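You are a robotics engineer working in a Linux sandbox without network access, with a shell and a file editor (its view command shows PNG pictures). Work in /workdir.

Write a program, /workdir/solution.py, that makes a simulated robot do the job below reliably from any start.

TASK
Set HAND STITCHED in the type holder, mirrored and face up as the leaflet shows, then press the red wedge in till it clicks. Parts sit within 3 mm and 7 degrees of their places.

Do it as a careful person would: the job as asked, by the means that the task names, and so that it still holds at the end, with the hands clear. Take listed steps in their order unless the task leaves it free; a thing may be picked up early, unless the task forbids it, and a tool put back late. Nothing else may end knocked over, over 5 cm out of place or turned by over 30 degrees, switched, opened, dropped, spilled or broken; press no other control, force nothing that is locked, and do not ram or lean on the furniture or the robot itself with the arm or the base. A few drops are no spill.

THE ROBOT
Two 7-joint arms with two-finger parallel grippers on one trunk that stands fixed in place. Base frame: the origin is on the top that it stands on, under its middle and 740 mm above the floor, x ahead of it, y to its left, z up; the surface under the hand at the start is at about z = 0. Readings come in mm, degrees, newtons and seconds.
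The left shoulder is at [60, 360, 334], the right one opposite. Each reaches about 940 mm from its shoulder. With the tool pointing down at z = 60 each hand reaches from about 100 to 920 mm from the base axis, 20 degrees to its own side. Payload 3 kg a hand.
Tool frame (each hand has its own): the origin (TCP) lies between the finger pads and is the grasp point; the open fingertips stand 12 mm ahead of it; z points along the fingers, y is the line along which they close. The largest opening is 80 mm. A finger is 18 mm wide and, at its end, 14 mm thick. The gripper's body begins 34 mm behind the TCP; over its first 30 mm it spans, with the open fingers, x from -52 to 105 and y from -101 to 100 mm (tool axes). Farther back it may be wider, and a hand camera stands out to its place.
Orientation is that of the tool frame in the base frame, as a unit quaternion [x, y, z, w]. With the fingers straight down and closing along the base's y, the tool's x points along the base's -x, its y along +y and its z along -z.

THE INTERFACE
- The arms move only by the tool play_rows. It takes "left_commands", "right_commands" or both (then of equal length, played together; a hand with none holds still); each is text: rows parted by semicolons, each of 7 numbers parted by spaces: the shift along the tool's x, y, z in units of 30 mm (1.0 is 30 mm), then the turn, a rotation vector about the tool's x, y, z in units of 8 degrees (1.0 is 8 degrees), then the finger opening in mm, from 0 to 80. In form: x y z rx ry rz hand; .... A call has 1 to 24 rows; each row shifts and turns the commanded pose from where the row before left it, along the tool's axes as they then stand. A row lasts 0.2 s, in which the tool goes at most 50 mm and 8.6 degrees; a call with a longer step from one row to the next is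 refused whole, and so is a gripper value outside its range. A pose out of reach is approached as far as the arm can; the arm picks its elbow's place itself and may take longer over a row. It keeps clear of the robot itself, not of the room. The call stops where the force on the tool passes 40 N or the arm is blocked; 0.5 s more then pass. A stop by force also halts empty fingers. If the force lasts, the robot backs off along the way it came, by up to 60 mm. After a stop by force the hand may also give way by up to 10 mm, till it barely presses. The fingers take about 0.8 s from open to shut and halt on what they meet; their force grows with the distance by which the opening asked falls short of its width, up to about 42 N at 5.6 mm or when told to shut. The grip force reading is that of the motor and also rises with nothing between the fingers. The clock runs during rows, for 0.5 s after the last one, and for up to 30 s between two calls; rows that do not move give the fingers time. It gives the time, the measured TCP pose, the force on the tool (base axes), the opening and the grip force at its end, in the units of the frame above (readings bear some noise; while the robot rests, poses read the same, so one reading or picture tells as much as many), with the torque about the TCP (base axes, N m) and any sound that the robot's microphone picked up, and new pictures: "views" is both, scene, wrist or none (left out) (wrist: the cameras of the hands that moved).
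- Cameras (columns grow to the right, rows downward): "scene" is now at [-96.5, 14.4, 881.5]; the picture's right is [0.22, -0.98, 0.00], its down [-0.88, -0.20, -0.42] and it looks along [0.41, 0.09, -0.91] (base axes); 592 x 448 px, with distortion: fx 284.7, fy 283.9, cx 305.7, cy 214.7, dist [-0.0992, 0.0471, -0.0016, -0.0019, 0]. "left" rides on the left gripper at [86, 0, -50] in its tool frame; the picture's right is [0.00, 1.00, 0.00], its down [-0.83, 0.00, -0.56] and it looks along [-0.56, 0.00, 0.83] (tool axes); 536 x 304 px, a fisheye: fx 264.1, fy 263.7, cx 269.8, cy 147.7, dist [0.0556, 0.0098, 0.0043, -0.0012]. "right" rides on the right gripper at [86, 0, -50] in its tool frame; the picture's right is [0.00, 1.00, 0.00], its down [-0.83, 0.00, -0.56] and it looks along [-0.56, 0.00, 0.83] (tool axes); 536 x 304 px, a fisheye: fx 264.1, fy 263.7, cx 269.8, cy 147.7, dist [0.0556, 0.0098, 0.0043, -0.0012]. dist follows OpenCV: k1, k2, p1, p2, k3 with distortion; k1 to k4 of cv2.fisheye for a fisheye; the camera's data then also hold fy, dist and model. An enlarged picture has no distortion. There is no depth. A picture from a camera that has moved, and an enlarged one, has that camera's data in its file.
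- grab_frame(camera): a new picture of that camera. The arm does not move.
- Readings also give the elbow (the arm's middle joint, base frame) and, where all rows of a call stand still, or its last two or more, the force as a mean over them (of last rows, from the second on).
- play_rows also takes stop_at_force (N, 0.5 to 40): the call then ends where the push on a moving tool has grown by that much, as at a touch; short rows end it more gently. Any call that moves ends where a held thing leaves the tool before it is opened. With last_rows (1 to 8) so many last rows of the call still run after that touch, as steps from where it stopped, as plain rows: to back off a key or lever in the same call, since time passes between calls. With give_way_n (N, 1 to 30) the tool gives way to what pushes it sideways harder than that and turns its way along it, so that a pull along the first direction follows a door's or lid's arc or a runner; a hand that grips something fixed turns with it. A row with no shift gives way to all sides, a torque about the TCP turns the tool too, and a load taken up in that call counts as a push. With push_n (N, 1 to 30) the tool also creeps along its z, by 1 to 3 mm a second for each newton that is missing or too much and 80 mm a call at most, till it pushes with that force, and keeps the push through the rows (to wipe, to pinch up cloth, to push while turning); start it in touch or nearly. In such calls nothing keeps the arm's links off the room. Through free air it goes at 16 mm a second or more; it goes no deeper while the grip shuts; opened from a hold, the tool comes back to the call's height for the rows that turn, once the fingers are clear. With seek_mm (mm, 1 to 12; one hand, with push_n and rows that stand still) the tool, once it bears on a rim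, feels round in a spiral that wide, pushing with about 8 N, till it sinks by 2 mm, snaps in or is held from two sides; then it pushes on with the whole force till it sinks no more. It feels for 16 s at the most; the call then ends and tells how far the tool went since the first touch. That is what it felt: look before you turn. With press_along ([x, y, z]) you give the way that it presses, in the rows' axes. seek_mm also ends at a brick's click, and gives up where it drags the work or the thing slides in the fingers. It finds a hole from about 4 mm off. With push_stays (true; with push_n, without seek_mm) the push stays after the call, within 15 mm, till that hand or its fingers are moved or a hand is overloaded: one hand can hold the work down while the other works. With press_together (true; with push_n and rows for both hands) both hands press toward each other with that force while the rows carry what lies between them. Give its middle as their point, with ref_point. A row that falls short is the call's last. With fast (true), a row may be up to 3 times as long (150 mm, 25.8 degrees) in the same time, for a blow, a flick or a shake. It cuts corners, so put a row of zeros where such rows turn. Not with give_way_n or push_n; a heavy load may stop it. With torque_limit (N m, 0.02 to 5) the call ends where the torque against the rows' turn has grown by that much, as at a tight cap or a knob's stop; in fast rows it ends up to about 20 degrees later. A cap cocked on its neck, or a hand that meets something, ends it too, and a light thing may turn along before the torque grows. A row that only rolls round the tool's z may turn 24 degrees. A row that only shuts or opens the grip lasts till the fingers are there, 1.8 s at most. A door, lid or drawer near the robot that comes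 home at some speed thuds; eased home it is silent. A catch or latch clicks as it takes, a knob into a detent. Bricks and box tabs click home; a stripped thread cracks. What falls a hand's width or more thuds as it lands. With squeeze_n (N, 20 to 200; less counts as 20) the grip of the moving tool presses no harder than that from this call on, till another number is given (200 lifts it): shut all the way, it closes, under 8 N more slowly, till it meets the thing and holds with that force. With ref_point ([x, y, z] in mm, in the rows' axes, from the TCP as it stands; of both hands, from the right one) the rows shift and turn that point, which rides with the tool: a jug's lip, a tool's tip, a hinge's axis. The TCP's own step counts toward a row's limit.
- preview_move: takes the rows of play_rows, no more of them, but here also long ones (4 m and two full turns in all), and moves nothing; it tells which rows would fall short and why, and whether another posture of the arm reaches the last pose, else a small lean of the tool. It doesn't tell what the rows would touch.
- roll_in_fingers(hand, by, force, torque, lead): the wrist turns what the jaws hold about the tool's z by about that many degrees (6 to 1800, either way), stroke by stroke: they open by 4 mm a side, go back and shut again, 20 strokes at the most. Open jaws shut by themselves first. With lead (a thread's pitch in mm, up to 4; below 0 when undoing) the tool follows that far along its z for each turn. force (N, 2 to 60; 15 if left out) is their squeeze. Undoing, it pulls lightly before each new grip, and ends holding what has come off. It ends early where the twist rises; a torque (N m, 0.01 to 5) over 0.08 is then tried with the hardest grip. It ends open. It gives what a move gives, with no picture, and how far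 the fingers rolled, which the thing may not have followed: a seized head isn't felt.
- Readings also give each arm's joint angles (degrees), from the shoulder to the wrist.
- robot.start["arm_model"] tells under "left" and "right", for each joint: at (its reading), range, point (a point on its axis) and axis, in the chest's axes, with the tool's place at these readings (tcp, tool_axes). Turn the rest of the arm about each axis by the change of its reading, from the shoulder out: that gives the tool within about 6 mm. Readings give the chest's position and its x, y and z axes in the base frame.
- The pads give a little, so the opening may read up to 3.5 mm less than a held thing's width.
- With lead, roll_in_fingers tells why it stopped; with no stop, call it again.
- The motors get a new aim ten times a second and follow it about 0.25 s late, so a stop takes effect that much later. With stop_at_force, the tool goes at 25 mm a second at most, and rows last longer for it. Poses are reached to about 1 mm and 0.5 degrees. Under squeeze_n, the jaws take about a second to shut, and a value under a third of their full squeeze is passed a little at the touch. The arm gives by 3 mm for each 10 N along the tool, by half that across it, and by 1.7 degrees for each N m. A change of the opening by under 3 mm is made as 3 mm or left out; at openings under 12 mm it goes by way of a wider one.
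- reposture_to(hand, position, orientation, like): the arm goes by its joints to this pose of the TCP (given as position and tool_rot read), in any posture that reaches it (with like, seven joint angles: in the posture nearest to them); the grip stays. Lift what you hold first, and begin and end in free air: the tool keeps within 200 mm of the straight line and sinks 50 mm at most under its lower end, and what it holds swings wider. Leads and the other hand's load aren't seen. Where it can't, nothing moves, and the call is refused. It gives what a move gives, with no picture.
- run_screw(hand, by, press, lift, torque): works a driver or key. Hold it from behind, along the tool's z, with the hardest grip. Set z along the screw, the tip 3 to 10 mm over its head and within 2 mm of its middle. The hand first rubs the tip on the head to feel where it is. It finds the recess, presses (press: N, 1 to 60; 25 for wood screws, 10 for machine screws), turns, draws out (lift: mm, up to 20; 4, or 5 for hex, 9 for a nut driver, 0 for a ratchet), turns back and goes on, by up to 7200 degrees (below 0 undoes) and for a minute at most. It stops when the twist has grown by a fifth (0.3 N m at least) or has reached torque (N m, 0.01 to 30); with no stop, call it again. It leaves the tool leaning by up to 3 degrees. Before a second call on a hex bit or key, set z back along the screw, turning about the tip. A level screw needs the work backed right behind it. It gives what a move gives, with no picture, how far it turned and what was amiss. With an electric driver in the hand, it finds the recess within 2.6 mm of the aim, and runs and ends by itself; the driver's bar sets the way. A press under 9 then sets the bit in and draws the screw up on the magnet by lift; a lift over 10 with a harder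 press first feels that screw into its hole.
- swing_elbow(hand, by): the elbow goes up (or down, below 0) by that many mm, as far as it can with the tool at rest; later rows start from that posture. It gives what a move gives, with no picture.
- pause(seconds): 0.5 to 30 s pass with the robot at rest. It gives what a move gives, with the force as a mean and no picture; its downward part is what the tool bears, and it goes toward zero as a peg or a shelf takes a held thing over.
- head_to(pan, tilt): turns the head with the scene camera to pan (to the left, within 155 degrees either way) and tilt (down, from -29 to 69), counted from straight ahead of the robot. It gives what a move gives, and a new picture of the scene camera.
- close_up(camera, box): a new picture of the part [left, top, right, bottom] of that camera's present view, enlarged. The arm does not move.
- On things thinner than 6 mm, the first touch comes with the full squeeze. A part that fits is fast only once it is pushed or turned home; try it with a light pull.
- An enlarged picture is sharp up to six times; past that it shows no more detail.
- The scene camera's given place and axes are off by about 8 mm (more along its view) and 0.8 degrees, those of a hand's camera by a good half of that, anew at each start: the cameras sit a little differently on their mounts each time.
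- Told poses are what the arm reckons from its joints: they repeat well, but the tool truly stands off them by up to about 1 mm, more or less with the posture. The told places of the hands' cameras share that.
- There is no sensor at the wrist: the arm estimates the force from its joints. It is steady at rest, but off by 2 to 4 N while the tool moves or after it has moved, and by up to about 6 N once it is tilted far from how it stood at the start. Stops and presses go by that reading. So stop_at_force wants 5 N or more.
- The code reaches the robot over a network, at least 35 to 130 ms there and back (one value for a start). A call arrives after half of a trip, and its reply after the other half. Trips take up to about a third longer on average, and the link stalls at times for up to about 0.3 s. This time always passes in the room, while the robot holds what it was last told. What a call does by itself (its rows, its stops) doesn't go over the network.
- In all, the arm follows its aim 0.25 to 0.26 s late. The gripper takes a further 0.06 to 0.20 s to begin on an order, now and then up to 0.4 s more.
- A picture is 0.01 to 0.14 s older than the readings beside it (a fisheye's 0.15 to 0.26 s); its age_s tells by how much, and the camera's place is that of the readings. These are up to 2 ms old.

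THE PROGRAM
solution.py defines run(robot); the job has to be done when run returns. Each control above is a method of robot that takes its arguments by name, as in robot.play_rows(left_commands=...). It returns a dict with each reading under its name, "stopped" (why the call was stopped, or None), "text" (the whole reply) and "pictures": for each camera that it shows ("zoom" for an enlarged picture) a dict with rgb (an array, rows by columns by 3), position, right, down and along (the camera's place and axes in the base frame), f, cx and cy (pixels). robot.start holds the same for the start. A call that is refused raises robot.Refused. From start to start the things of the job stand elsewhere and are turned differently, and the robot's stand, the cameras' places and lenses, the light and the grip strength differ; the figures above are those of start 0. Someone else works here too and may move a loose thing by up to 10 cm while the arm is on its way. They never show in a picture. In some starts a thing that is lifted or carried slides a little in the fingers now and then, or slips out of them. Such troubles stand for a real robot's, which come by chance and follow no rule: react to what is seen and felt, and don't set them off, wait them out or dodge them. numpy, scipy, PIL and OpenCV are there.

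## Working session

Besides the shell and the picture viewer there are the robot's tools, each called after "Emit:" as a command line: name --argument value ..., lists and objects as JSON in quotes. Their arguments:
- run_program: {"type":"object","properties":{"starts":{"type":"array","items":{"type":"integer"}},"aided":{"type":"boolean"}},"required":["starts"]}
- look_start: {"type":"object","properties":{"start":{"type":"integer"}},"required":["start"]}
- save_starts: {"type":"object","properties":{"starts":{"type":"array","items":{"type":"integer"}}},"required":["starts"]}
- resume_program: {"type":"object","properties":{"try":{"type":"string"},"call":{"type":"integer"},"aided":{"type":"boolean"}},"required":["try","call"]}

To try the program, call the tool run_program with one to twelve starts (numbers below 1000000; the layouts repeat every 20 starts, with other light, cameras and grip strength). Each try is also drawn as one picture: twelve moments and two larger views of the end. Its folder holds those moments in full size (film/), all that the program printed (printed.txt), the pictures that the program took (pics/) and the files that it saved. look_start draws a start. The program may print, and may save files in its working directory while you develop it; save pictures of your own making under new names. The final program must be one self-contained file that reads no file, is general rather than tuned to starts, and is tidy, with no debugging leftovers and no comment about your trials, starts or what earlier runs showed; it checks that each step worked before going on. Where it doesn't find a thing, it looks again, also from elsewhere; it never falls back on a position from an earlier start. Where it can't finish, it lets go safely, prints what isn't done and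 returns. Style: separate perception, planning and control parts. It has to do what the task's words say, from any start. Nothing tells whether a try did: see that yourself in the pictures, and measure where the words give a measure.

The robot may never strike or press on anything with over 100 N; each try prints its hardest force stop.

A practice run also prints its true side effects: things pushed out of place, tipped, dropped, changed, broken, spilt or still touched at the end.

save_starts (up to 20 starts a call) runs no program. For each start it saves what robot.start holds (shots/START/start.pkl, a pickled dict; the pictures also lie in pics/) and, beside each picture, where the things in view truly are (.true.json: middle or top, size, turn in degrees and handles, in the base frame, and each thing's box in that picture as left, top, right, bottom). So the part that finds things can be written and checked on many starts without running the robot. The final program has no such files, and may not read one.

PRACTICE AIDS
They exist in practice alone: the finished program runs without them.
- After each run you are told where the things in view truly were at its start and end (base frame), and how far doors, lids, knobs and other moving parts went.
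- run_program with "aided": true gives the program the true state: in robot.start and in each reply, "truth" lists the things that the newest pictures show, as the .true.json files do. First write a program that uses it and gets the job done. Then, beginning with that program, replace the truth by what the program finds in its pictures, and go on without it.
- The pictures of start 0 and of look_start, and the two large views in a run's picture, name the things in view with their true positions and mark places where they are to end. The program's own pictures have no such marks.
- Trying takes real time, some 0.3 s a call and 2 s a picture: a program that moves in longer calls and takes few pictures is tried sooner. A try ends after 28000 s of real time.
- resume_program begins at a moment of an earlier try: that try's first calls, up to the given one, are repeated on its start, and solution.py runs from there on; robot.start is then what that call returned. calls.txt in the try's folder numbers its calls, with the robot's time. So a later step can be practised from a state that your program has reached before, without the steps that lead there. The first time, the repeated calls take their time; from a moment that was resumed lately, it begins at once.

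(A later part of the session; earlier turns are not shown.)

```bash
cd /workdir && cat src/70_job.py
```

```text
# ======================================================================================
# The job
# ======================================================================================

HELD_BOX = [205, 174, 335, 304]  # the part of a hand's picture that shows the piece in the fingers
OVERVIEWS = {  # the point that a wide picture is aimed at, and the tool's yaw and lean for it
    "left": (((320, 500, 0), 0, 28), ((300, 295, 0), 0, 28), ((330, 75, 0), -40, 20)),
    "right": (((300, -185, 0), 0, 28), ((330, 35, 0), 40, 20)),
}
ENTRY_GAP = 3.0  # a piece goes into the slot this far from its neighbour, and is then slid up to it
PATIENCE = 9  # setbacks in a row, with no further piece set, after which the job is given up


class Typesetter:
    """Does the job with one hand at a time, while the other one rests."""

    def __init__(self, robot):
        self.hands = {name: Hand(robot, name) for name in HANDS}
        self.planner = Planner({name: hand.model for name, hand in self.hands.items()})
        self.refused = robot.Refused
        self.busy = None
        self.origin = None  # the held piece as it stood before it was taken up
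        self.last_seen = np.array([300.0, 0.0, 0.0])
        self.locked = False
        self.released = 0  # at how many places of the line a piece has been let go

    @property
    def bench(self):
        return self.planner.bench

    def use(self, name):
        if self.busy not in (None, name):
            self.hands[self.busy].park()
        self.busy = name
        return self.hands[name]

    def go(self, hand, goal):
        """Brings a hand to a pose over everything; long ways to or from high poses lead by its rest."""
        far = np.linalg.norm((goal - hand.aim)[:3, 3]) > 100.0
        try:
            if far and max(goal[2, 3], hand.aim[2, 3]) > 170.0 and not hand.held:
                hand.park()
                hand.swing_to(hand.model.aloft(goal, LOFT))
            elif far:
                hand.raise_elbow()
            opening = round(max(hand.opening, hand.gap))
            hand.travel(*self.planner.route(hand.name, hand.aim, hand.joints[6], goal, opening, hand.held))
        except Trouble:
            self.planner.failures.append((hand.name, goal))
            raise

    # ---- Looking round ----

    def calibrate(self):
        """Finds how each camera sits on its hand, where that is not known yet."""
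        for hand in self.hands.values():
            hand.park()
        for name, hand in self.hands.items():
            for yaw in (0.0, 30.0, -30.0):
                if hand.mount is NOMINAL_MOUNT:
                    self.use(name).opening = 80
                    hand.travel(looking_at(np.array([300.0, 0.8 * hand.model.shoulder[1], 0.0]), yaw, 25.0, 400.0))
                    hand.mount = fit_mount([hand.look(box) for box in FINGER_BOXES])

    def overview(self, offset):
        """Wide pictures of the table from both hands."""
        views = []
        for name in HANDS:
            hand = self.use(name)
            hand.opening = 80
            hand.park()
            for point, yaw, lean in OVERVIEWS[name]:
                goal = looking_at(point + offset, yaw, lean, 400.0)
                hand.swing_to(goal)
                hand.travel(goal)
                views.append(hand.look())
        return views

    def look_down(self, point, distance, leans=(30.0, 15.0), tried=()):
        """Brings a camera over a point; returns its hand, or None where no hand can get there."""
        choice = self.planner.view(point, distance, self.busy, leans, tried)
        if choice is None:
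            return None
        hand = self.use(choice[0])
        hand.opening = 80
        self.go(hand, choice[1])
        return hand

    def inspect(self, point, metal):
        """Looks at a point from three sides, and notes the piece that is there."""
        point, views = np.array([*point[:2], (self.bench.level_at(point) or 0.0) + ROAM]), []
        for _ in range(3):
            hand = self.look_down(point, 170.0, (0.0,), [heading(view.tool) for view in views])
            if hand is None:
                return
            views.append(hand.look_at(point, 80.0))
        self.bench.loose += filter(None, [locate(views, metal, point, self.bench)])

    def search(self, point, reach, wanted=()):
        """Notes the loose pieces within reach of a point, and follows up faint signs of the wanted metals."""
        bench, point = self.bench, np.array([*point[:2], 20.0])
        hand = self.look_down(point, 260.0)
        pieces = find_pieces(hand.look_at(point, 2 * reach + 30.0), point, reach, bench) if hand else []
        bench.loose += filter(bench.is_plain, pieces)
        for piece in sorted(pieces, key=lambda piece: -piece.match):
            metal = piece.shape.metal
            if bench.is_free(piece.place) and piece.match > (0.3 if metal in bench.missing() & {*wanted} else 0.55):
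                self.inspect(piece.place, metal)

    def read_line(self):
        """Measures the holder and counts the pieces that stand in their places."""
        bench = self.bench
        hand = self.look_down(bench.holder[:3, 3], 300.0)
        if hand is None:
            raise Trouble("the holder is out of reach")
        views = [hand.look_at(apply(bench.holder, [x, 0, 25]), 160.0) for x in (-60, 60)]
        bench.holder, match = fit_holder(views, bench.holder, 8.0)
        if match < 0.35:
            raise Trouble("the holder is not where it seemed to be")
        bench.count = 0
        while bench.count < self.released:
            place = line_piece(bench.count).place
            if find_set(views[int(place[0] > 0)], bench.holder, bench.count) is None:
                hand = self.look_down(apply(bench.holder, place), 200.0)
                if not hand or not find_set(hand.look_at(apply(bench.holder, place), 90.0), bench.holder, bench.count):
                    break
            bench.count += 1

    def survey(self):
        """Finds the holder, the trays and all pieces that are still needed."""
        for offset in np.array([(0, 0, 0), (-40, 50, 0), (40, -50, 0)], float):
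            views = self.overview(offset)
            holder = spot_holder(views)
            if holder is not None:
                break
        else:
            raise Trouble("the holder is not to be seen")
        trays = spot_trays(views)
        self.planner.bench = Bench(holder, trays, clutter_heights(views, holder, trays))
        self.read_line()
        if self.bench.count < len(LINE):
            for tray in trays:
                self.search(tray[:3, 3], 95.0)
        tiles = grid(np.arange(130.0, 461.0, 110.0), np.arange(-440.0, 560.0, 110.0), [0.0]).reshape(-1, 3)
        for tile in [self.last_seen, *self.nearest_first(tiles)]:
            if self.bench.missing() and self.bench.level_at(tile) is not None:
                self.search(tile, 75.0, self.bench.missing())
        slot = grid(np.arange(-110.0, 111.0, 22.0), [0.0], [0.0]).reshape(-1, 3)
        for point in self.nearest_first(apply(self.bench.holder, slot)):
            for metal in self.bench.missing():
                self.inspect(point, metal)

    def nearest_first(self, points):
        return sorted(points, key=lambda point: np.linalg.norm(point - self.last_seen))

    # ---- Handling ----

    def lower(self, hand, tool, lead_in, force):
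        """Comes straight down to a pose from that far over it; returns how far short it was stopped."""
        if hand.model.lowest_joint(hand.joints)[0] - (hand.tool[2, 3] - tool[2, 3]) < 105.0:
            self.planner.failures.append((hand.name, tool))
            raise Trouble("the arm would come too near the table")
        path = [shift(z=height) @ tool for height in (lead_in, 6.0, 4.0, 2.5, 1.2, 0.0)]
        stopped = hand.move(*path, step=8.0, stop_at_force=force)
        return hand.tool[2, 3] - tool[2, 3] if stopped else 0.0

    def let_go(self, hand):
        """Opens the fingers and rises clear of the piece."""
        width, hand.held = hand.gap, None
        hand.grip(round(width + FINGER_ROOM))
        hand.travel(shift(z=HOVER) @ hand.aim, step=20.0)

    def take(self, carry):
        """Takes the piece up, and returns the hand; returns None if the plan has to be made anew."""
        hand, piece = self.use(carry.hand), carry.piece
        self.last_seen, hand.opening = piece.place, opening_for(carry.pick, piece)
        grazing, backed_off = carry.pick[2, 0] < -0.1, carry.pick @ shift(z=HOVER / carry.pick[2, 2])
        self.go(hand, shift(z=HOVER) @ upright(carry.pick) if grazing else backed_off)
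        view = hand.look_at(piece.place, 90.0)
        found = find_again(view, piece, self.bench.boxes(piece))
        if found is None:
            raise Trouble(f"{name_of(piece.kind)} is not where it was")
        pick, moved = found.pose @ inverse(piece.pose) @ carry.pick, difference(piece.pose, found.pose)
        piece.pose = found.pose
        newcomers = list(filter(self.bench.is_plain, find_pieces(view, piece.place, 25.0, self.bench)))
        self.bench.loose += newcomers
        if newcomers or np.abs(moved[:3]).max() > 4.0 or np.abs(moved[3:]).max() > 10.0:
            return None
        if grazing:
            hand.travel(shift(z=HOVER) @ pick)
        if self.lower(hand, pick, 25.0, 9.0) > 2.0:
            self.planner.failures.append((hand.name, pick))
            raise Trouble(f"the fingers met something beside {name_of(piece.kind)}")
        hand.grip(0)
        if abs(hand.gap + 0.9 - width_in(in_fingers(pick, piece))) > 1.3:
            self.planner.failures.append((hand.name, pick))
            self.let_go(hand)
            raise Trouble(f"{name_of(piece.kind)} is not square in the fingers")
        hand.held, self.origin = in_fingers(hand.tool, piece), piece
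        self.bench.loose.remove(piece)
        hand.travel(shift(z=32.0) @ hand.aim, step=16.0)
        return hand

    def check_grip(self, hand, tolerance):
        """Looks at the held piece, and takes note if it has slid by more than the tolerance (mm)."""
        view = hand.look(HELD_BOX)
        found = fit_held(view, hand.held, 2.0)
        if found.match < 0.6:
            found = max(found, fit_held(view, hand.held, 5.0), key=lambda fit: fit.match)
        if found.match < 0.3:
            raise Trouble(f"{name_of(found.kind)} has shifted in the fingers")
        slide = difference(hand.held.pose, found.pose)
        if np.linalg.norm(slide[:3]) > tolerance or np.linalg.norm(slide[3:]) > 3.0 * tolerance:
            hand.held = found

    def put_down(self, hand, goal):
        """Stands the held piece at a pose on the table, feeling for the table."""
        tool = release_pose(hand.held, goal)
        self.go(hand, shift(z=32.0) @ tool)
        self.lower(hand, shift(z=-0.5) @ tool, 20.0, 6.0)
        self.last_seen = goal.place
        self.let_go(hand)

    def measure_slot(self, hand, behind):
        """Measures the holder round the end of the line; returns how much longer the line is than it should be."""
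        bench, last, over = self.bench, self.bench.count - 1, hand.aim
        for lean in (0.0, 20.0):
            if lean:
                hand.travel(shift(z=12.0) @ over @ turn(y=lean))
            view = hand.look_at(apply(bench.holder, [behind + 10.0, 0.0, 30.0]), 90.0)
            if lean:
                hand.travel(over)
            boxes = [hand.held.carried_by(view.tool).box, *(piece.box for piece in bench.row)]
            holder, match = fit_holder([view], bench.holder, 3.0, boxes)
            neighbour = bench.count and find_set(view, holder, last)
            if match > 0.3 and neighbour is not None:
                bench.holder = holder
                return neighbour.place[0] - line_piece(last).place[0] if neighbour else 0.0
        raise Trouble("the holder is not where it was")

    def insert(self, hand, carry):
        """Sets the held piece into the slot and slides it up to its neighbour."""
        bench, index = self.bench, self.bench.count
        place = line_piece(index)
        wanted = inverse(carry.put) @ bench.holder @ place.pose
        twin = min(hand.held.twins(), key=lambda twin: np.linalg.norm(difference(wanted, twin)[3:]))
        flip = inverse(twin) @ hand.held.pose

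        def tool_for(x, lift):
            return bench.holder @ shift(x - place.place[0], 0, lift) @ place.pose @ flip @ inverse(hand.held.pose)

        for tolerance in (2.5, 0.0, 0.0):
            behind = place.place[0] - place.shape.half[0] - 7.0
            self.go(hand, upright(tool_for(behind, 36.0)) @ shift(-18.0))
            self.last_seen = hand.tool[:3, 3]
            self.check_grip(hand, tolerance)
            slack = self.measure_slot(hand, behind)
            if place.kind == WEDGE:
                entry, lift = place.place[0], 3.0
            else:
                entry, lift = place.place[0] + slack + ENTRY_GAP, 1.2
            if self.lower(hand, tool_for(entry, lift), 26.0, 12.0) < 2.5:
                break
            hand.travel(shift(z=30.0) @ hand.aim, step=16.0)
        else:
            raise Trouble(f"{name_of(place.kind)} does not go into the slot")
        if place.kind != WEDGE:
            hand.move(tool_for(place.place[0] + min(slack, 0.0) - 0.8, lift), step=1.0, stop_at_force=9.0)
        self.released = max(self.released, index + 1)
        self.let_go(hand)
        view = hand.look_at(apply(bench.holder, place.place), 90.0)
        if find_set(view, bench.holder, index) is None:
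            raise Trouble(f"{name_of(place.kind)} is not in its place")
        bench.count += 1

    def advance(self):
        """Makes one carry toward setting the next piece."""
        carry = self.planner.next_carry(self.busy)
        if carry is None:
            raise Trouble(f"there is no way to take {name_of(LINE[self.bench.count])}")
        hand = self.take(carry)
        if hand and carry.sets:
            self.insert(hand, carry)
        elif hand:
            goal = hand.held.carried_by(carry.put)
            goal = goal.resting(self.bench.level_at(goal.place))
            self.put_down(hand, goal)
            self.search(goal.place, 30.0)

    def set_next(self):
        """Sets the next piece of the line, in as many carries as that takes."""
        index = self.bench.count
        for _ in range(12):
            self.advance()
            if self.bench.count > index:
                return
        raise Trouble(f"{name_of(LINE[index])} cannot be brought into the line")

    def press_wedge(self):
        """Presses on the wedge's knob with shut fingers, harder and harder, until it clicks."""
        choice = self.planner.press(self.busy)
        if choice is None:
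            raise Trouble("the wedge is out of reach")
        hand, over = self.use(choice[0]), choice[1]
        hand.opening, hand.heard = 0, ""
        self.go(hand, shift(z=20.0) @ over)
        hand.grip(0)
        self.lower(hand, shift(z=-2.0) @ over, 12.0, 6.0)
        for depth in np.arange(4.0, 17.0):
            if "snap" in hand.heard or "click" in hand.heard or hand.force[2] > 32.0:
                break
            hand.move(shift(z=-depth) @ over, settle=2)
        self.locked = "snap" in hand.heard or "click" in hand.heard
        hand.travel(shift(z=HOVER) @ over, step=20.0)
        if not self.locked:
            raise Trouble("the wedge has not clicked")

    def recover(self):
        """Puts back what a hand still holds, and lifts that hand clear."""
        if self.busy:
            hand = self.hands[self.busy]
            self.last_seen = hand.tool[:3, 3]
            for _ in range(2):
                with suppress(Trouble, self.refused):
                    hand.travel(at_height(hand.aim, max(hand.aim[2, 3], 75.0)), step=20.0)
                    if hand.held:
                        self.put_down(hand, self.origin)

    def work(self):
        """Does the job, starting afresh after each setback; returns what is in the way, or None."""
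        planner, problem, furthest = self.planner, None, 0
        while planner.setbacks < PATIENCE:
            try:
                self.calibrate()
                self.survey()
                while self.bench.count < len(LINE):
                    self.set_next()
                    if self.bench.count > furthest:
                        furthest, planner.setbacks = self.bench.count, 0
                if not self.locked:
                    self.press_wedge()
                self.read_line()
                if self.bench.count < len(LINE):
                    raise Trouble(f"{name_of(LINE[self.bench.count])} is not in its place")
                return None
            except (Trouble, self.refused) as trouble:
                problem = str(trouble)
                planner.setbacks += 1
                self.recover()
        return problem

    def withdraw(self):
        for hand in self.hands.values():
            with suppress(Trouble, self.refused):
                hand.park()


def name_of(kind):
    return {SPACER: "a spacer", WEDGE: "the wedge", UNREAD: "a type"}.get(kind, f"the type {kind}")


def run(robot):
    setter = Typesetter(robot)
    problem = setter.work()
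    setter.withdraw()
    if problem:
        count, state = setter.bench.count if setter.bench else 0, "locked" if setter.locked else "not locked"
        print(f"Not done: {problem}. {count} of {len(LINE)} parts were last seen in place; the wedge is {state}.")
    else:
        print("The line is set and the wedge has clicked in.")
```

```bash
cd /workdir && cat src/10_view.py src/20_edges.py src/22_fingers.py src/24_holder.py
```

```text
# ======================================================================================
# Perception: cameras
# ======================================================================================

CAMERA_AXES = unit(np.array([[0.0, 1.0, 0.0], [-0.827, 0.0, -0.562], [-0.562, 0.0, 0.827]])).T
NOMINAL_MOUNT = pose((86.0, 0.0, -50.0), CAMERA_AXES)


class View:
    """One picture of a hand's camera, with the tool's pose and opening when it was taken."""

    def __init__(self, picture, tool, opening, mount=NOMINAL_MOUNT):
        self.rgb = np.asarray(picture["rgb"])
        self.focal = np.array([picture["f"], picture.get("fy", picture["f"])], float)
        self.centre = np.array([picture["cx"], picture["cy"]], float)
        self.bend = np.asarray(picture["dist"]) if picture.get("model") == "fisheye" else None
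        self.tool, self.opening, self.mount = tool, opening, mount
        self.size = np.array(self.rgb.shape[1::-1])

    def placed(self, tool, mount):
        """The same picture, as taken from another pose."""
        twin = copy.copy(self)
        twin.tool, twin.mount = tool, mount
        return twin

    @cached_property
    def tones(self):
        """The picture with its exposure levelled and its shadows lifted."""
        rgb = self.rgb.astype(np.float32)
        return np.sqrt((rgb + 4.0) / np.float32(np.percentile(rgb[::4, ::4], 80) + 4.0))

    @cached_property
    def hues(self):
        """Per pixel: the logs of red over green, of blue over green, and of the brightness."""
        logs = np.log(cv2.GaussianBlur(self.rgb.astype(np.float32), (0, 0), 0.8) + 6.0)
        return np.dstack([logs[..., 0] - logs[..., 1], logs[..., 2] - logs[..., 1], logs[..., 1]])

    @cached_property
    def grain(self):
        """The direction of the edge at each pixel, as a doubled angle that is short on weak edges."""
        smooth = cv2.GaussianBlur(self.tones, (0, 0), 1.2)
        across, down = (cv2.Sobel(smooth, cv2.CV_32F, *order, scale=0.125) for order in ((1, 0), (0, 1)))
        xx, xy, yy = (across**2).sum(2), (across * down).sum(2), (down**2).sum(2)
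        return np.dstack([yy - xx, -2 * xy]) / (xx + yy + np.float32(0.02**2))[..., None]

    @property
    def camera(self):
        return self.tool @ self.mount

    def project(self, points, camera=None):
        local = apply(inverse(self.camera if camera is None else camera), points)
        flat = local[..., :2] / np.maximum(local[..., 2:], 1e-3)
        if self.bend is not None:
            radius = np.linalg.norm(flat, axis=-1, keepdims=True) + 1e-12
            angle = np.arctan(radius)
            flat = flat * angle * np.polyval([*self.bend[::-1], 1.0], angle**2) / radius
        return flat * self.focal + self.centre

    def shows(self, points):
        pixels = self.project(points)
        return ((pixels > 4) & (pixels < self.size - 5)).all(-1)

    def scale(self, points):
        """Pixels per mm at these points."""
        return self.focal[0] / np.maximum(apply(inverse(self.camera), points)[..., 2], 1.0)

    def on_level(self, pixels, z):
        """Where the rays through these pixels meet the level plane at height z."""
        flat = (np.asarray(pixels, float) - self.centre) / self.focal
        if self.bend is not None:
            radius = np.linalg.norm(flat, axis=-1, keepdims=True) + 1e-12
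            angle = radius
            for _ in range(8):
                angle = radius / np.polyval([*self.bend[::-1], 1.0], angle**2)
            flat = flat * np.tan(angle) / radius
        rays = np.concatenate([flat, np.ones_like(flat[..., :1])], -1) @ self.camera[:3, :3].T
        eye = self.camera[:3, 3]
        return eye + rays * (z - eye[2]) / np.minimum(rays[..., 2:], -1e-3)


# ======================================================================================
# Perception: fitting the edges of a model to a picture
# ======================================================================================


def hidden(eye, points, boxes):
    """Which points lie behind one of the boxes, each given as (pose, low corner, high corner)."""
    result = np.zeros(np.shape(points)[:-1], bool)
    for frame, low, high in boxes:
        into = inverse(frame)
        origin = apply(into, eye)
        rays = apply(into, points) - origin + 1e-9
        near, far = (np.asarray(low) - origin) / rays, (np.asarray(high) - origin) / rays
        enter, leave = np.minimum(near, far).max(-1), np.maximum(near, far).min(-1)
        result |= (enter < leave) & (enter < 0.995) & (leave > 0)
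    return result


def finger_boxes(tool, opening, margin=0.0):
    """The two fingers, each as its pad's end and its wider root."""
    boxes, inner = [], opening / 2
    for side in (tool, tool @ turn(z=180)):
        boxes.append((side, (-9 - margin, inner - margin, -9 - margin), (9 + margin, inner + 14 + margin, 12 + margin)))
        boxes.append((side, (-11 - margin, inner + 5, -20), (11 + margin, inner + 23 + margin, -7)))
        boxes.append((side, (-11 - margin, inner + 5, -40), (11 + margin, inner + 28 + margin, -20)))
    return boxes


def in_sight(view, points, boxes=()):
    own = [*finger_boxes(view.tool, view.opening, 0.8), (view.tool, (-40, -110, -100), (24, 110, -30))]
    return view.shows(points) & ~hidden(view.camera[:3, 3], points, [*own, *boxes])


def sample(image, pixels):
    flat = np.asarray(pixels, np.float32).reshape(len(pixels), -1, 2)
    values = cv2.remap(image, flat[..., 0], flat[..., 1], cv2.INTER_LINEAR, borderMode=cv2.BORDER_REPLICATE)
    return values.reshape(*np.shape(pixels)[:-1], *image.shape[2:])


def doubled(tangents):
    """Directions in a picture as doubled angles, which do not tell forward from backward."""
    across, down = unit(tangents).T
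    return np.stack([across**2 - down**2, 2 * across * down], 1)


def edge_support(view, points, directions, offsets, blur):
    """How much picture edge lies under the model's edges, for each offset of the whole model."""
    wanted = doubled(view.project(points + 0.1 * directions) - view.project(points))
    grain = cv2.GaussianBlur(view.grain, (0, 0), blur * view.scale(points.mean(0)))
    return (sample(grain, view.project(points + offsets[:, None])) * wanted).sum((1, 2))


def nearest_edges(view, points, directions, reach):
    """Searches across each projected model edge, within reach (mm), for an edge in the picture.

    Returns the places found, the normals, the pixels per mm, and weights from 0 (no edge) to 1.
    """
    pixels = view.project(points)
    tangents = unit(view.project(points + 0.1 * directions) - pixels)
    normals = tangents[:, ::-1] * [1, -1]
    scale = view.scale(points)
    span = max(2.5, reach * np.median(scale))
    steps = np.arange(-np.ceil(span) - 2, np.ceil(span) + 2.1, 0.5)
    grid = (pixels[:, None, None] + steps[:, None, None] * normals[:, None, None]
            + np.linspace(-2.5, 2.5, 5)[:, None] * tangents[:, None, None])
    profiles = sample(view.tones, grid).mean(2)
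    slopes = np.linalg.norm(ndimage.gaussian_filter1d(profiles, 1.6, axis=1, order=1, mode="nearest"), axis=2) * 2
    is_peak = (slopes >= np.roll(slopes, 1, 1)) & (slopes > np.roll(slopes, -1, 1)) & (np.abs(steps) <= span)
    merit = is_peak * np.sqrt(slopes) * np.exp(-(steps / span) ** 2)
    best, index = np.clip(merit.argmax(1), 1, len(steps) - 2), np.arange(len(points))
    before, peak, after = (slopes[index, best + offset] for offset in (-1, 0, 1))
    offsets = steps[best] + 0.25 * (before - after) / np.minimum(before - 2 * peak + after, -1e-9)
    weights = (merit.max(1) > 0) * np.clip(peak / 0.012 - 0.4, 0, 1)
    return pixels + np.where(weights > 0, offsets, 0)[:, None] * normals, normals, scale, weights


def fit_edges(sightings, arrange, spread, reaches):
    """Finds the numbers that bring model edges onto picture edges.

    sightings: (view, model points, model directions) each. arrange(numbers) gives the model's pose
    and the camera's pose for each. spread: how far each number is expected to lie from zero.
    Returns the numbers and, for each sighting, how well each of its points is matched (0 to 1).
    """
    numbers = np.zeros(len(spread))
    for reach in reaches:
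        found = []
        for (view, points, directions), (model, camera) in zip(sightings, arrange(numbers)):
            seen = view.camera @ inverse(camera) @ model
            found.append(nearest_edges(view, apply(seen, points), directions @ seen[:3, :3].T, reach))

        def misses(values):
            return [((view.project(apply(model, points), camera) - pixels) * normals).sum(1)
                    for (view, points, _), (model, camera), (pixels, normals, _, _)
                    in zip(sightings, arrange(values), found)]

        scale, weights = (np.concatenate([part[item] for part in found]) for item in (2, 3))
        tolerance = np.maximum(0.6, 0.3 * reach * scale)
        for _ in range(3):
            miss = np.concatenate(misses(numbers))
            slope = np.array([(np.concatenate(misses(numbers + step)) - miss) / 1e-3
                              for step in 1e-3 * np.eye(len(numbers))]).T
            trust = weights / (tolerance**2 + miss**2)
            normal = slope.T @ (slope * trust[:, None]) + np.diag(1.0 / np.square(spread))
            numbers = numbers - np.linalg.solve(normal, slope.T @ (trust * miss) + numbers / np.square(spread))
    return numbers, [weights * np.exp(-(miss / np.maximum(1.2, 0.3 * scale)) ** 2)
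                     for miss, (_, _, scale, weights) in zip(misses(numbers), found)]


# Edges of a finger in the tool's frame, with y counted from the pad's face.
FINGER_EDGES = np.array([
    [[7.44, 9.45, 9.60], [7.63, 9.33, -4.83]], [[8.15, 8.81, -4.60], [8.00, -0.54, -4.42]],
    [[8.87, 7.96, -4.66], [-8.80, 7.98, -4.64]], [[7.02, 12.02, 11.53], [5.73, 1.05, 12.31]],
    [[7.38, 14.33, 9.10], [7.51, 14.33, -4.85]], [[7.60, 15.70, -4.70], [8.42, 19.85, -12.20]],
    [[-10.46, 8.20, -4.90], [-10.76, 10.38, -8.71]], [[-9.05, -0.56, -4.57], [-9.28, 5.99, -4.63]],
])
FINGER_BOXES = ([85, 184, 205, 304], [335, 184, 455, 304])


def fit_mount(views):
    """Where the camera truly sits on the hand, from a close-up of each open finger; failing that, its nominal place."""
    outward = FINGER_EDGES + [0.0, 40.0, 0.0]
    models = [along_segments(outward * [1, side, 1], 1.2, 0.8) for side in (-1, 1)]
    offsets = grid(np.arange(-13.5, 14, 1.5), np.arange(-13.5, 14, 1.5), np.arange(-28, 29, 2.0)).reshape(-1, 3)
    offsets = offsets @ CAMERA_AXES.T
    views = [view.placed(np.eye(4), NOMINAL_MOUNT) for view in views]
    support = sum(edge_support(view, *model, -offsets, 0.6) for view, model in zip(views, models))
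    rough = shift(*offsets[support.argmax()]) @ NOMINAL_MOUNT
    sightings = []
    for view, (points, directions) in zip(views, models):
        view = view.placed(np.eye(4), rough)
        shown = view.shows(points)
        sightings.append((view, points[shown], directions[shown]))
    step, matches = fit_edges(sightings, lambda step: [(np.eye(4), nudged(rough, step))] * 2,
                              (5, 5, 5, 0.4, 0.4, 0.4), (1.5, 1.0, 0.5, 0.4))
    return nudged(rough, step) if min(match.sum() for match in matches) > 25 else NOMINAL_MOUNT


# ======================================================================================
# Perception: the table, the trays and the holder
# ======================================================================================

CELL = 3.0
TABLE = grid(np.arange(90.0, 661.0, CELL), np.arange(-560.0, 701.0, CELL), [0.0])[:, :, 0]


def table_hues(views, level):
    """The hues over the table in each view, counted from the view's median; nan where hidden."""
    points, layers = TABLE + UP * level, []
    for view in views:
        hues, shown = sample(view.hues, view.project(points)), in_sight(view, points)
        layers.append(np.where(shown[..., None], hues - np.median(hues[shown], axis=0), np.nan))
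    return np.array(layers)


def blend(layers, unseen):
    counts = np.isfinite(layers).sum(0)
    return np.where(counts > 0, np.nansum(layers, 0) / np.maximum(counts, 1), unseen).astype(np.float32)


def mean_over(values, mask):
    return cv2.filter2D(values, -1, np.float32(mask / mask.sum()), borderType=cv2.BORDER_REPLICATE)


def contrast(values, inside, outside):
    return mean_over(values, inside) - mean_over(values, outside)


def turned_cells(yaw, reach=156.0):
    steps = np.arange(-reach, reach + 1.0, CELL)
    return np.moveaxis(apply(turn(z=-yaw), grid(steps, steps, [0.0])[:, :, 0]), -1, 0)[:2]


def spot_trays(views):
    """The poses of up to two trays: wooden squares that are paler than the table, and sharply outlined."""
    hues = table_hues(views, TRAY_RIM)
    wooden = np.clip((0.32 - (hues[..., 1] - hues[..., 0])) / 0.12, 0, 1)
    pale = blend(np.clip(0.3 * hues[..., 2] - hues[..., 0], -0.2, 0.3) * wooden - 0.06 * (1 - wooden), 0.0)
    dx, dy = np.gradient(hues[..., 2], axis=(1, 2))
    grain = blend(np.stack([dx**2 - dy**2, 2 * dx * dy], -1) / (dx**2 + dy**2 + 0.06**2)[..., None], 0.0)
    yaws, scores = np.arange(0, 90, 2.5), []
    for yaw in yaws:
        (x, y), across, sides = turned_cells(yaw), np.float32(grain @ turn(z=2 * yaw)[:2, 0]), []
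        for out, along, edges in ((x, y, across), (-x, y, across), (y, x, -across), (-y, x, -across)):
            band = (np.abs(along) < TRAY_HALF - 5) & (np.abs(out - TRAY_HALF) < 14)
            sharp = mean_over(edges, band & (np.abs(out - TRAY_HALF) < 4.5))
            sides.append(contrast(pale, band & (out < TRAY_HALF), band & (out > TRAY_HALF)) + 0.3 * sharp)
        scores.append(np.min(sides, 0) + np.mean(sides, 0))
    scores, trays = np.array(scores), []
    while len(trays) < 2 and scores.max() > 0.36:
        yaw, *cell = np.unravel_index(scores.argmax(), scores.shape)
        trays.append(shift(*TABLE[tuple(cell)]) @ turn(z=yaws[yaw]))
        scores[:, np.linalg.norm(TABLE - trays[-1][:3, 3], axis=2) < 1.9 * TRAY_HALF] = 0
    return trays


def spot_holder(views):
    """The rough pose of the holder: a blue-grey bar with wood on all sides and a red mark, or None."""
    hues = table_hues(views, PLATE[2])
    blue = blend(np.clip((hues[..., 1] - hues[..., 0]) / 0.5 - 0.4, 0, 1), 0.3)
    best, holder = 0.35, None
    for yaw in range(0, 180, 3):
        x, y = np.abs(turned_cells(yaw))
        plate = (x < PLATE[0]) & (y < PLATE[1])
        score = contrast(blue, plate & ((y > 12) | (x > 110)), (x < PLATE[0] + 24) & (y < PLATE[1] + 24) & ~plate)
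        if score.max() > best:
            best, holder = score.max(), shift(*TABLE.reshape(-1, 3)[score.argmax()]) @ turn(z=yaw)
    if holder is None:
        return None
    redness = mark_redness(views, holder)
    return None if abs(redness) < 0.15 else holder @ turn(z=180 * (redness < 0))


def spot_leaflet(views):
    """The pose of the leaflet's foot: a long, pale edge with wood before it and beside it."""
    hues = table_hues(views, 0.0)
    pale = blend(np.clip(hues[..., 1] - hues[..., 0], 0.0, 0.6) + 0.5 * np.clip(hues[..., 2], -0.5, 0.5), 0.15)
    options = []
    for yaw in np.arange(-20.0, 21.0, 2.0):
        x, y = turned_cells(yaw, LEAFLET_HALF + 42.0)
        sheet, foot, before = np.abs(y) < LEAFLET_HALF, np.abs(x - 6) < 6, np.abs(x + 6) < 6
        ends = foot & (np.abs(np.abs(y) - LEAFLET_HALF) < 24)
        score = 0.7 * contrast(pale, foot & sheet, before & sheet) + 0.3 * contrast(pale, ends & sheet, ends & ~sheet)
        score[TABLE[..., 0] < 450.0] = 0.0
        options.append((score.max(), shift(*TABLE.reshape(-1, 3)[score.argmax()]) @ turn(z=yaw)))
    return best_scored(options)


def within(frame, points, half_x, half_y):
    local = np.abs(apply(inverse(frame), points))
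    return (local[..., 0] < half_x) & (local[..., 1] < half_y)


def clutter_heights(views, holder, trays):
    """A guess at the height of whatever else covers the table, cell by cell.

    Besides the leaflet there are yellow things, which are limp and low, and pale baskets of cloth.
    """
    work = within(holder, TABLE, PLATE[0] + 12, PLATE[1] + 12)
    for tray in trays:
        work |= within(tray, TABLE, TRAY_HALF + 6, TRAY_HALF + 6)

    def patches(strength):
        mask = (blend(np.clip(strength, 0, 1), 0.0) > 0.85) & ~work
        mask = cv2.morphologyEx(mask.astype(np.uint8), cv2.MORPH_CLOSE, np.ones((3, 3)))
        labels, count = ndimage.label(cv2.morphologyEx(mask, cv2.MORPH_OPEN, np.ones((9, 9))))
        return [labels == label for label in range(1, count + 1) if np.sum(labels == label) > 200]

    low, high = table_hues(views, 0.0), table_hues(views, BASKET_RIM)
    layers = [np.zeros(work.shape), *(50.0 * patch for patch in patches(low[..., 1] / -0.25))]
    for patch in patches((high[..., 1] - high[..., 0]) / 0.25 * (TABLE[..., 0] < 440.0)):
        if np.median(TABLE[patch][:, 0]) < 400.0:
            inward = CELL * ndimage.distance_transform_edt(patch)
            layers.append(patch * (BASKET_RIM + np.clip(0.5 * inward - 15.0, 0.0, 35.0)))
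    behind, aside, _ = np.moveaxis(apply(inverse(spot_leaflet(views)), TABLE), -1, 0)
    layers.append(np.clip(LEAFLET_SLOPE * (behind + 6.0), 0.0, LEAFLET_TOP) * (np.abs(aside) < LEAFLET_HALF + 8.0))
    return np.max(layers, axis=0).astype(np.float32)


def holder_edges(eye):
    """Points and directions on the holder's edges that show from the eye, in the holder's frame."""
    plate, outside, inside = (rectangle(*size) for size in (PLATE, RIM_OUTSIDE, RIM_INSIDE))
    segments = [*loop(plate), *loop(outside), *loop(inside), *loop(apply(MARK, rectangle(8.0, 5.0, 16.4)))]
    segments += [*loop(plate * [1, 1, 0])]
    parts = [along_segments([ends], 4.0 if np.ptp(np.array(ends)[:, 0]) > 30 else 1.5, 1.0) for ends in segments]
    points, directions = (np.vstack(part) for part in zip(*parts))
    solids = [(np.eye(4), (-x + 0.1, -y + 0.1, 0.1), (x - 0.1, y - 0.1, z - 0.1)) for x, y, z in (PLATE, RIM_OUTSIDE)]
    shown = ~hidden(eye, points, solids)
    return points[shown], directions[shown]


def fit_holder(views, guess, search, boxes=()):
    """The holder's pose near a guess, from its edges, and the share of them that was found."""
    models = []
    for view in views:
        points, directions = holder_edges(apply(inverse(guess), view.camera[:3, 3]))
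        shown = in_sight(view, apply(guess, points), boxes)
        if shown.sum() > 20:
            models.append((view, points[shown], directions[shown]))
    if not models:
        return guess, 0.0
    middle = shift(np.vstack([points for _, points, _ in models])[:, 0].mean())
    ends_seen = sum(np.sum(np.abs(directions[:, 1]) > 0.9) for _, _, directions in models) > 25
    steps = np.arange(-search, search + 0.1, 1.0)
    offsets = grid(steps if ends_seen else [0.0], steps, [0.0]).reshape(-1, 3) @ guess[:3, :3].T
    best = (-np.inf, guess)
    for yaw in np.arange(-0.4 * search, 0.41 * search, 0.6):
        frame = guess @ middle @ turn(z=yaw) @ inverse(middle)
        support = sum(edge_support(view, apply(frame, points), directions @ frame[:3, :3].T, offsets, 0.5)
                      for view, points, directions in models)
        best = max(best, (support.max(), shift(*offsets[support.argmax()]) @ frame), key=lambda pair: pair[0])

    def moved(step):
        return best[1] @ shift(step[0], step[1]) @ turn(z=step[2])

    step, matches = fit_edges(models, lambda step: [(moved(step), view.camera) for view, _, _ in models],
                              (3.0 if ends_seen else 0.01, 3.0, 1.0), (1.5, 1.0, 0.8))
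    return moved(step), float(np.concatenate(matches).mean())


def mark_redness(views, holder):
    """How much redder the mark's place is than the like place at the other end."""
    patch = apply(MARK, grid(np.arange(-6, 7, 2), np.arange(-4, 2, 1.5), [16.4]).reshape(-1, 3))
    ends = np.array([apply(holder, patch), apply(holder @ turn(z=180), patch)])
    red = []
    for view in views:
        red.append(np.where(in_sight(view, ends), sample(view.hues, view.project(ends))[..., 0], np.nan))
    red = np.moveaxis(red, 1, 0).reshape(2, -1)
    levels = [np.nanpercentile(end, 75) if np.isfinite(end).any() else 0.2 for end in red]
    return levels[0] - levels[1]
```

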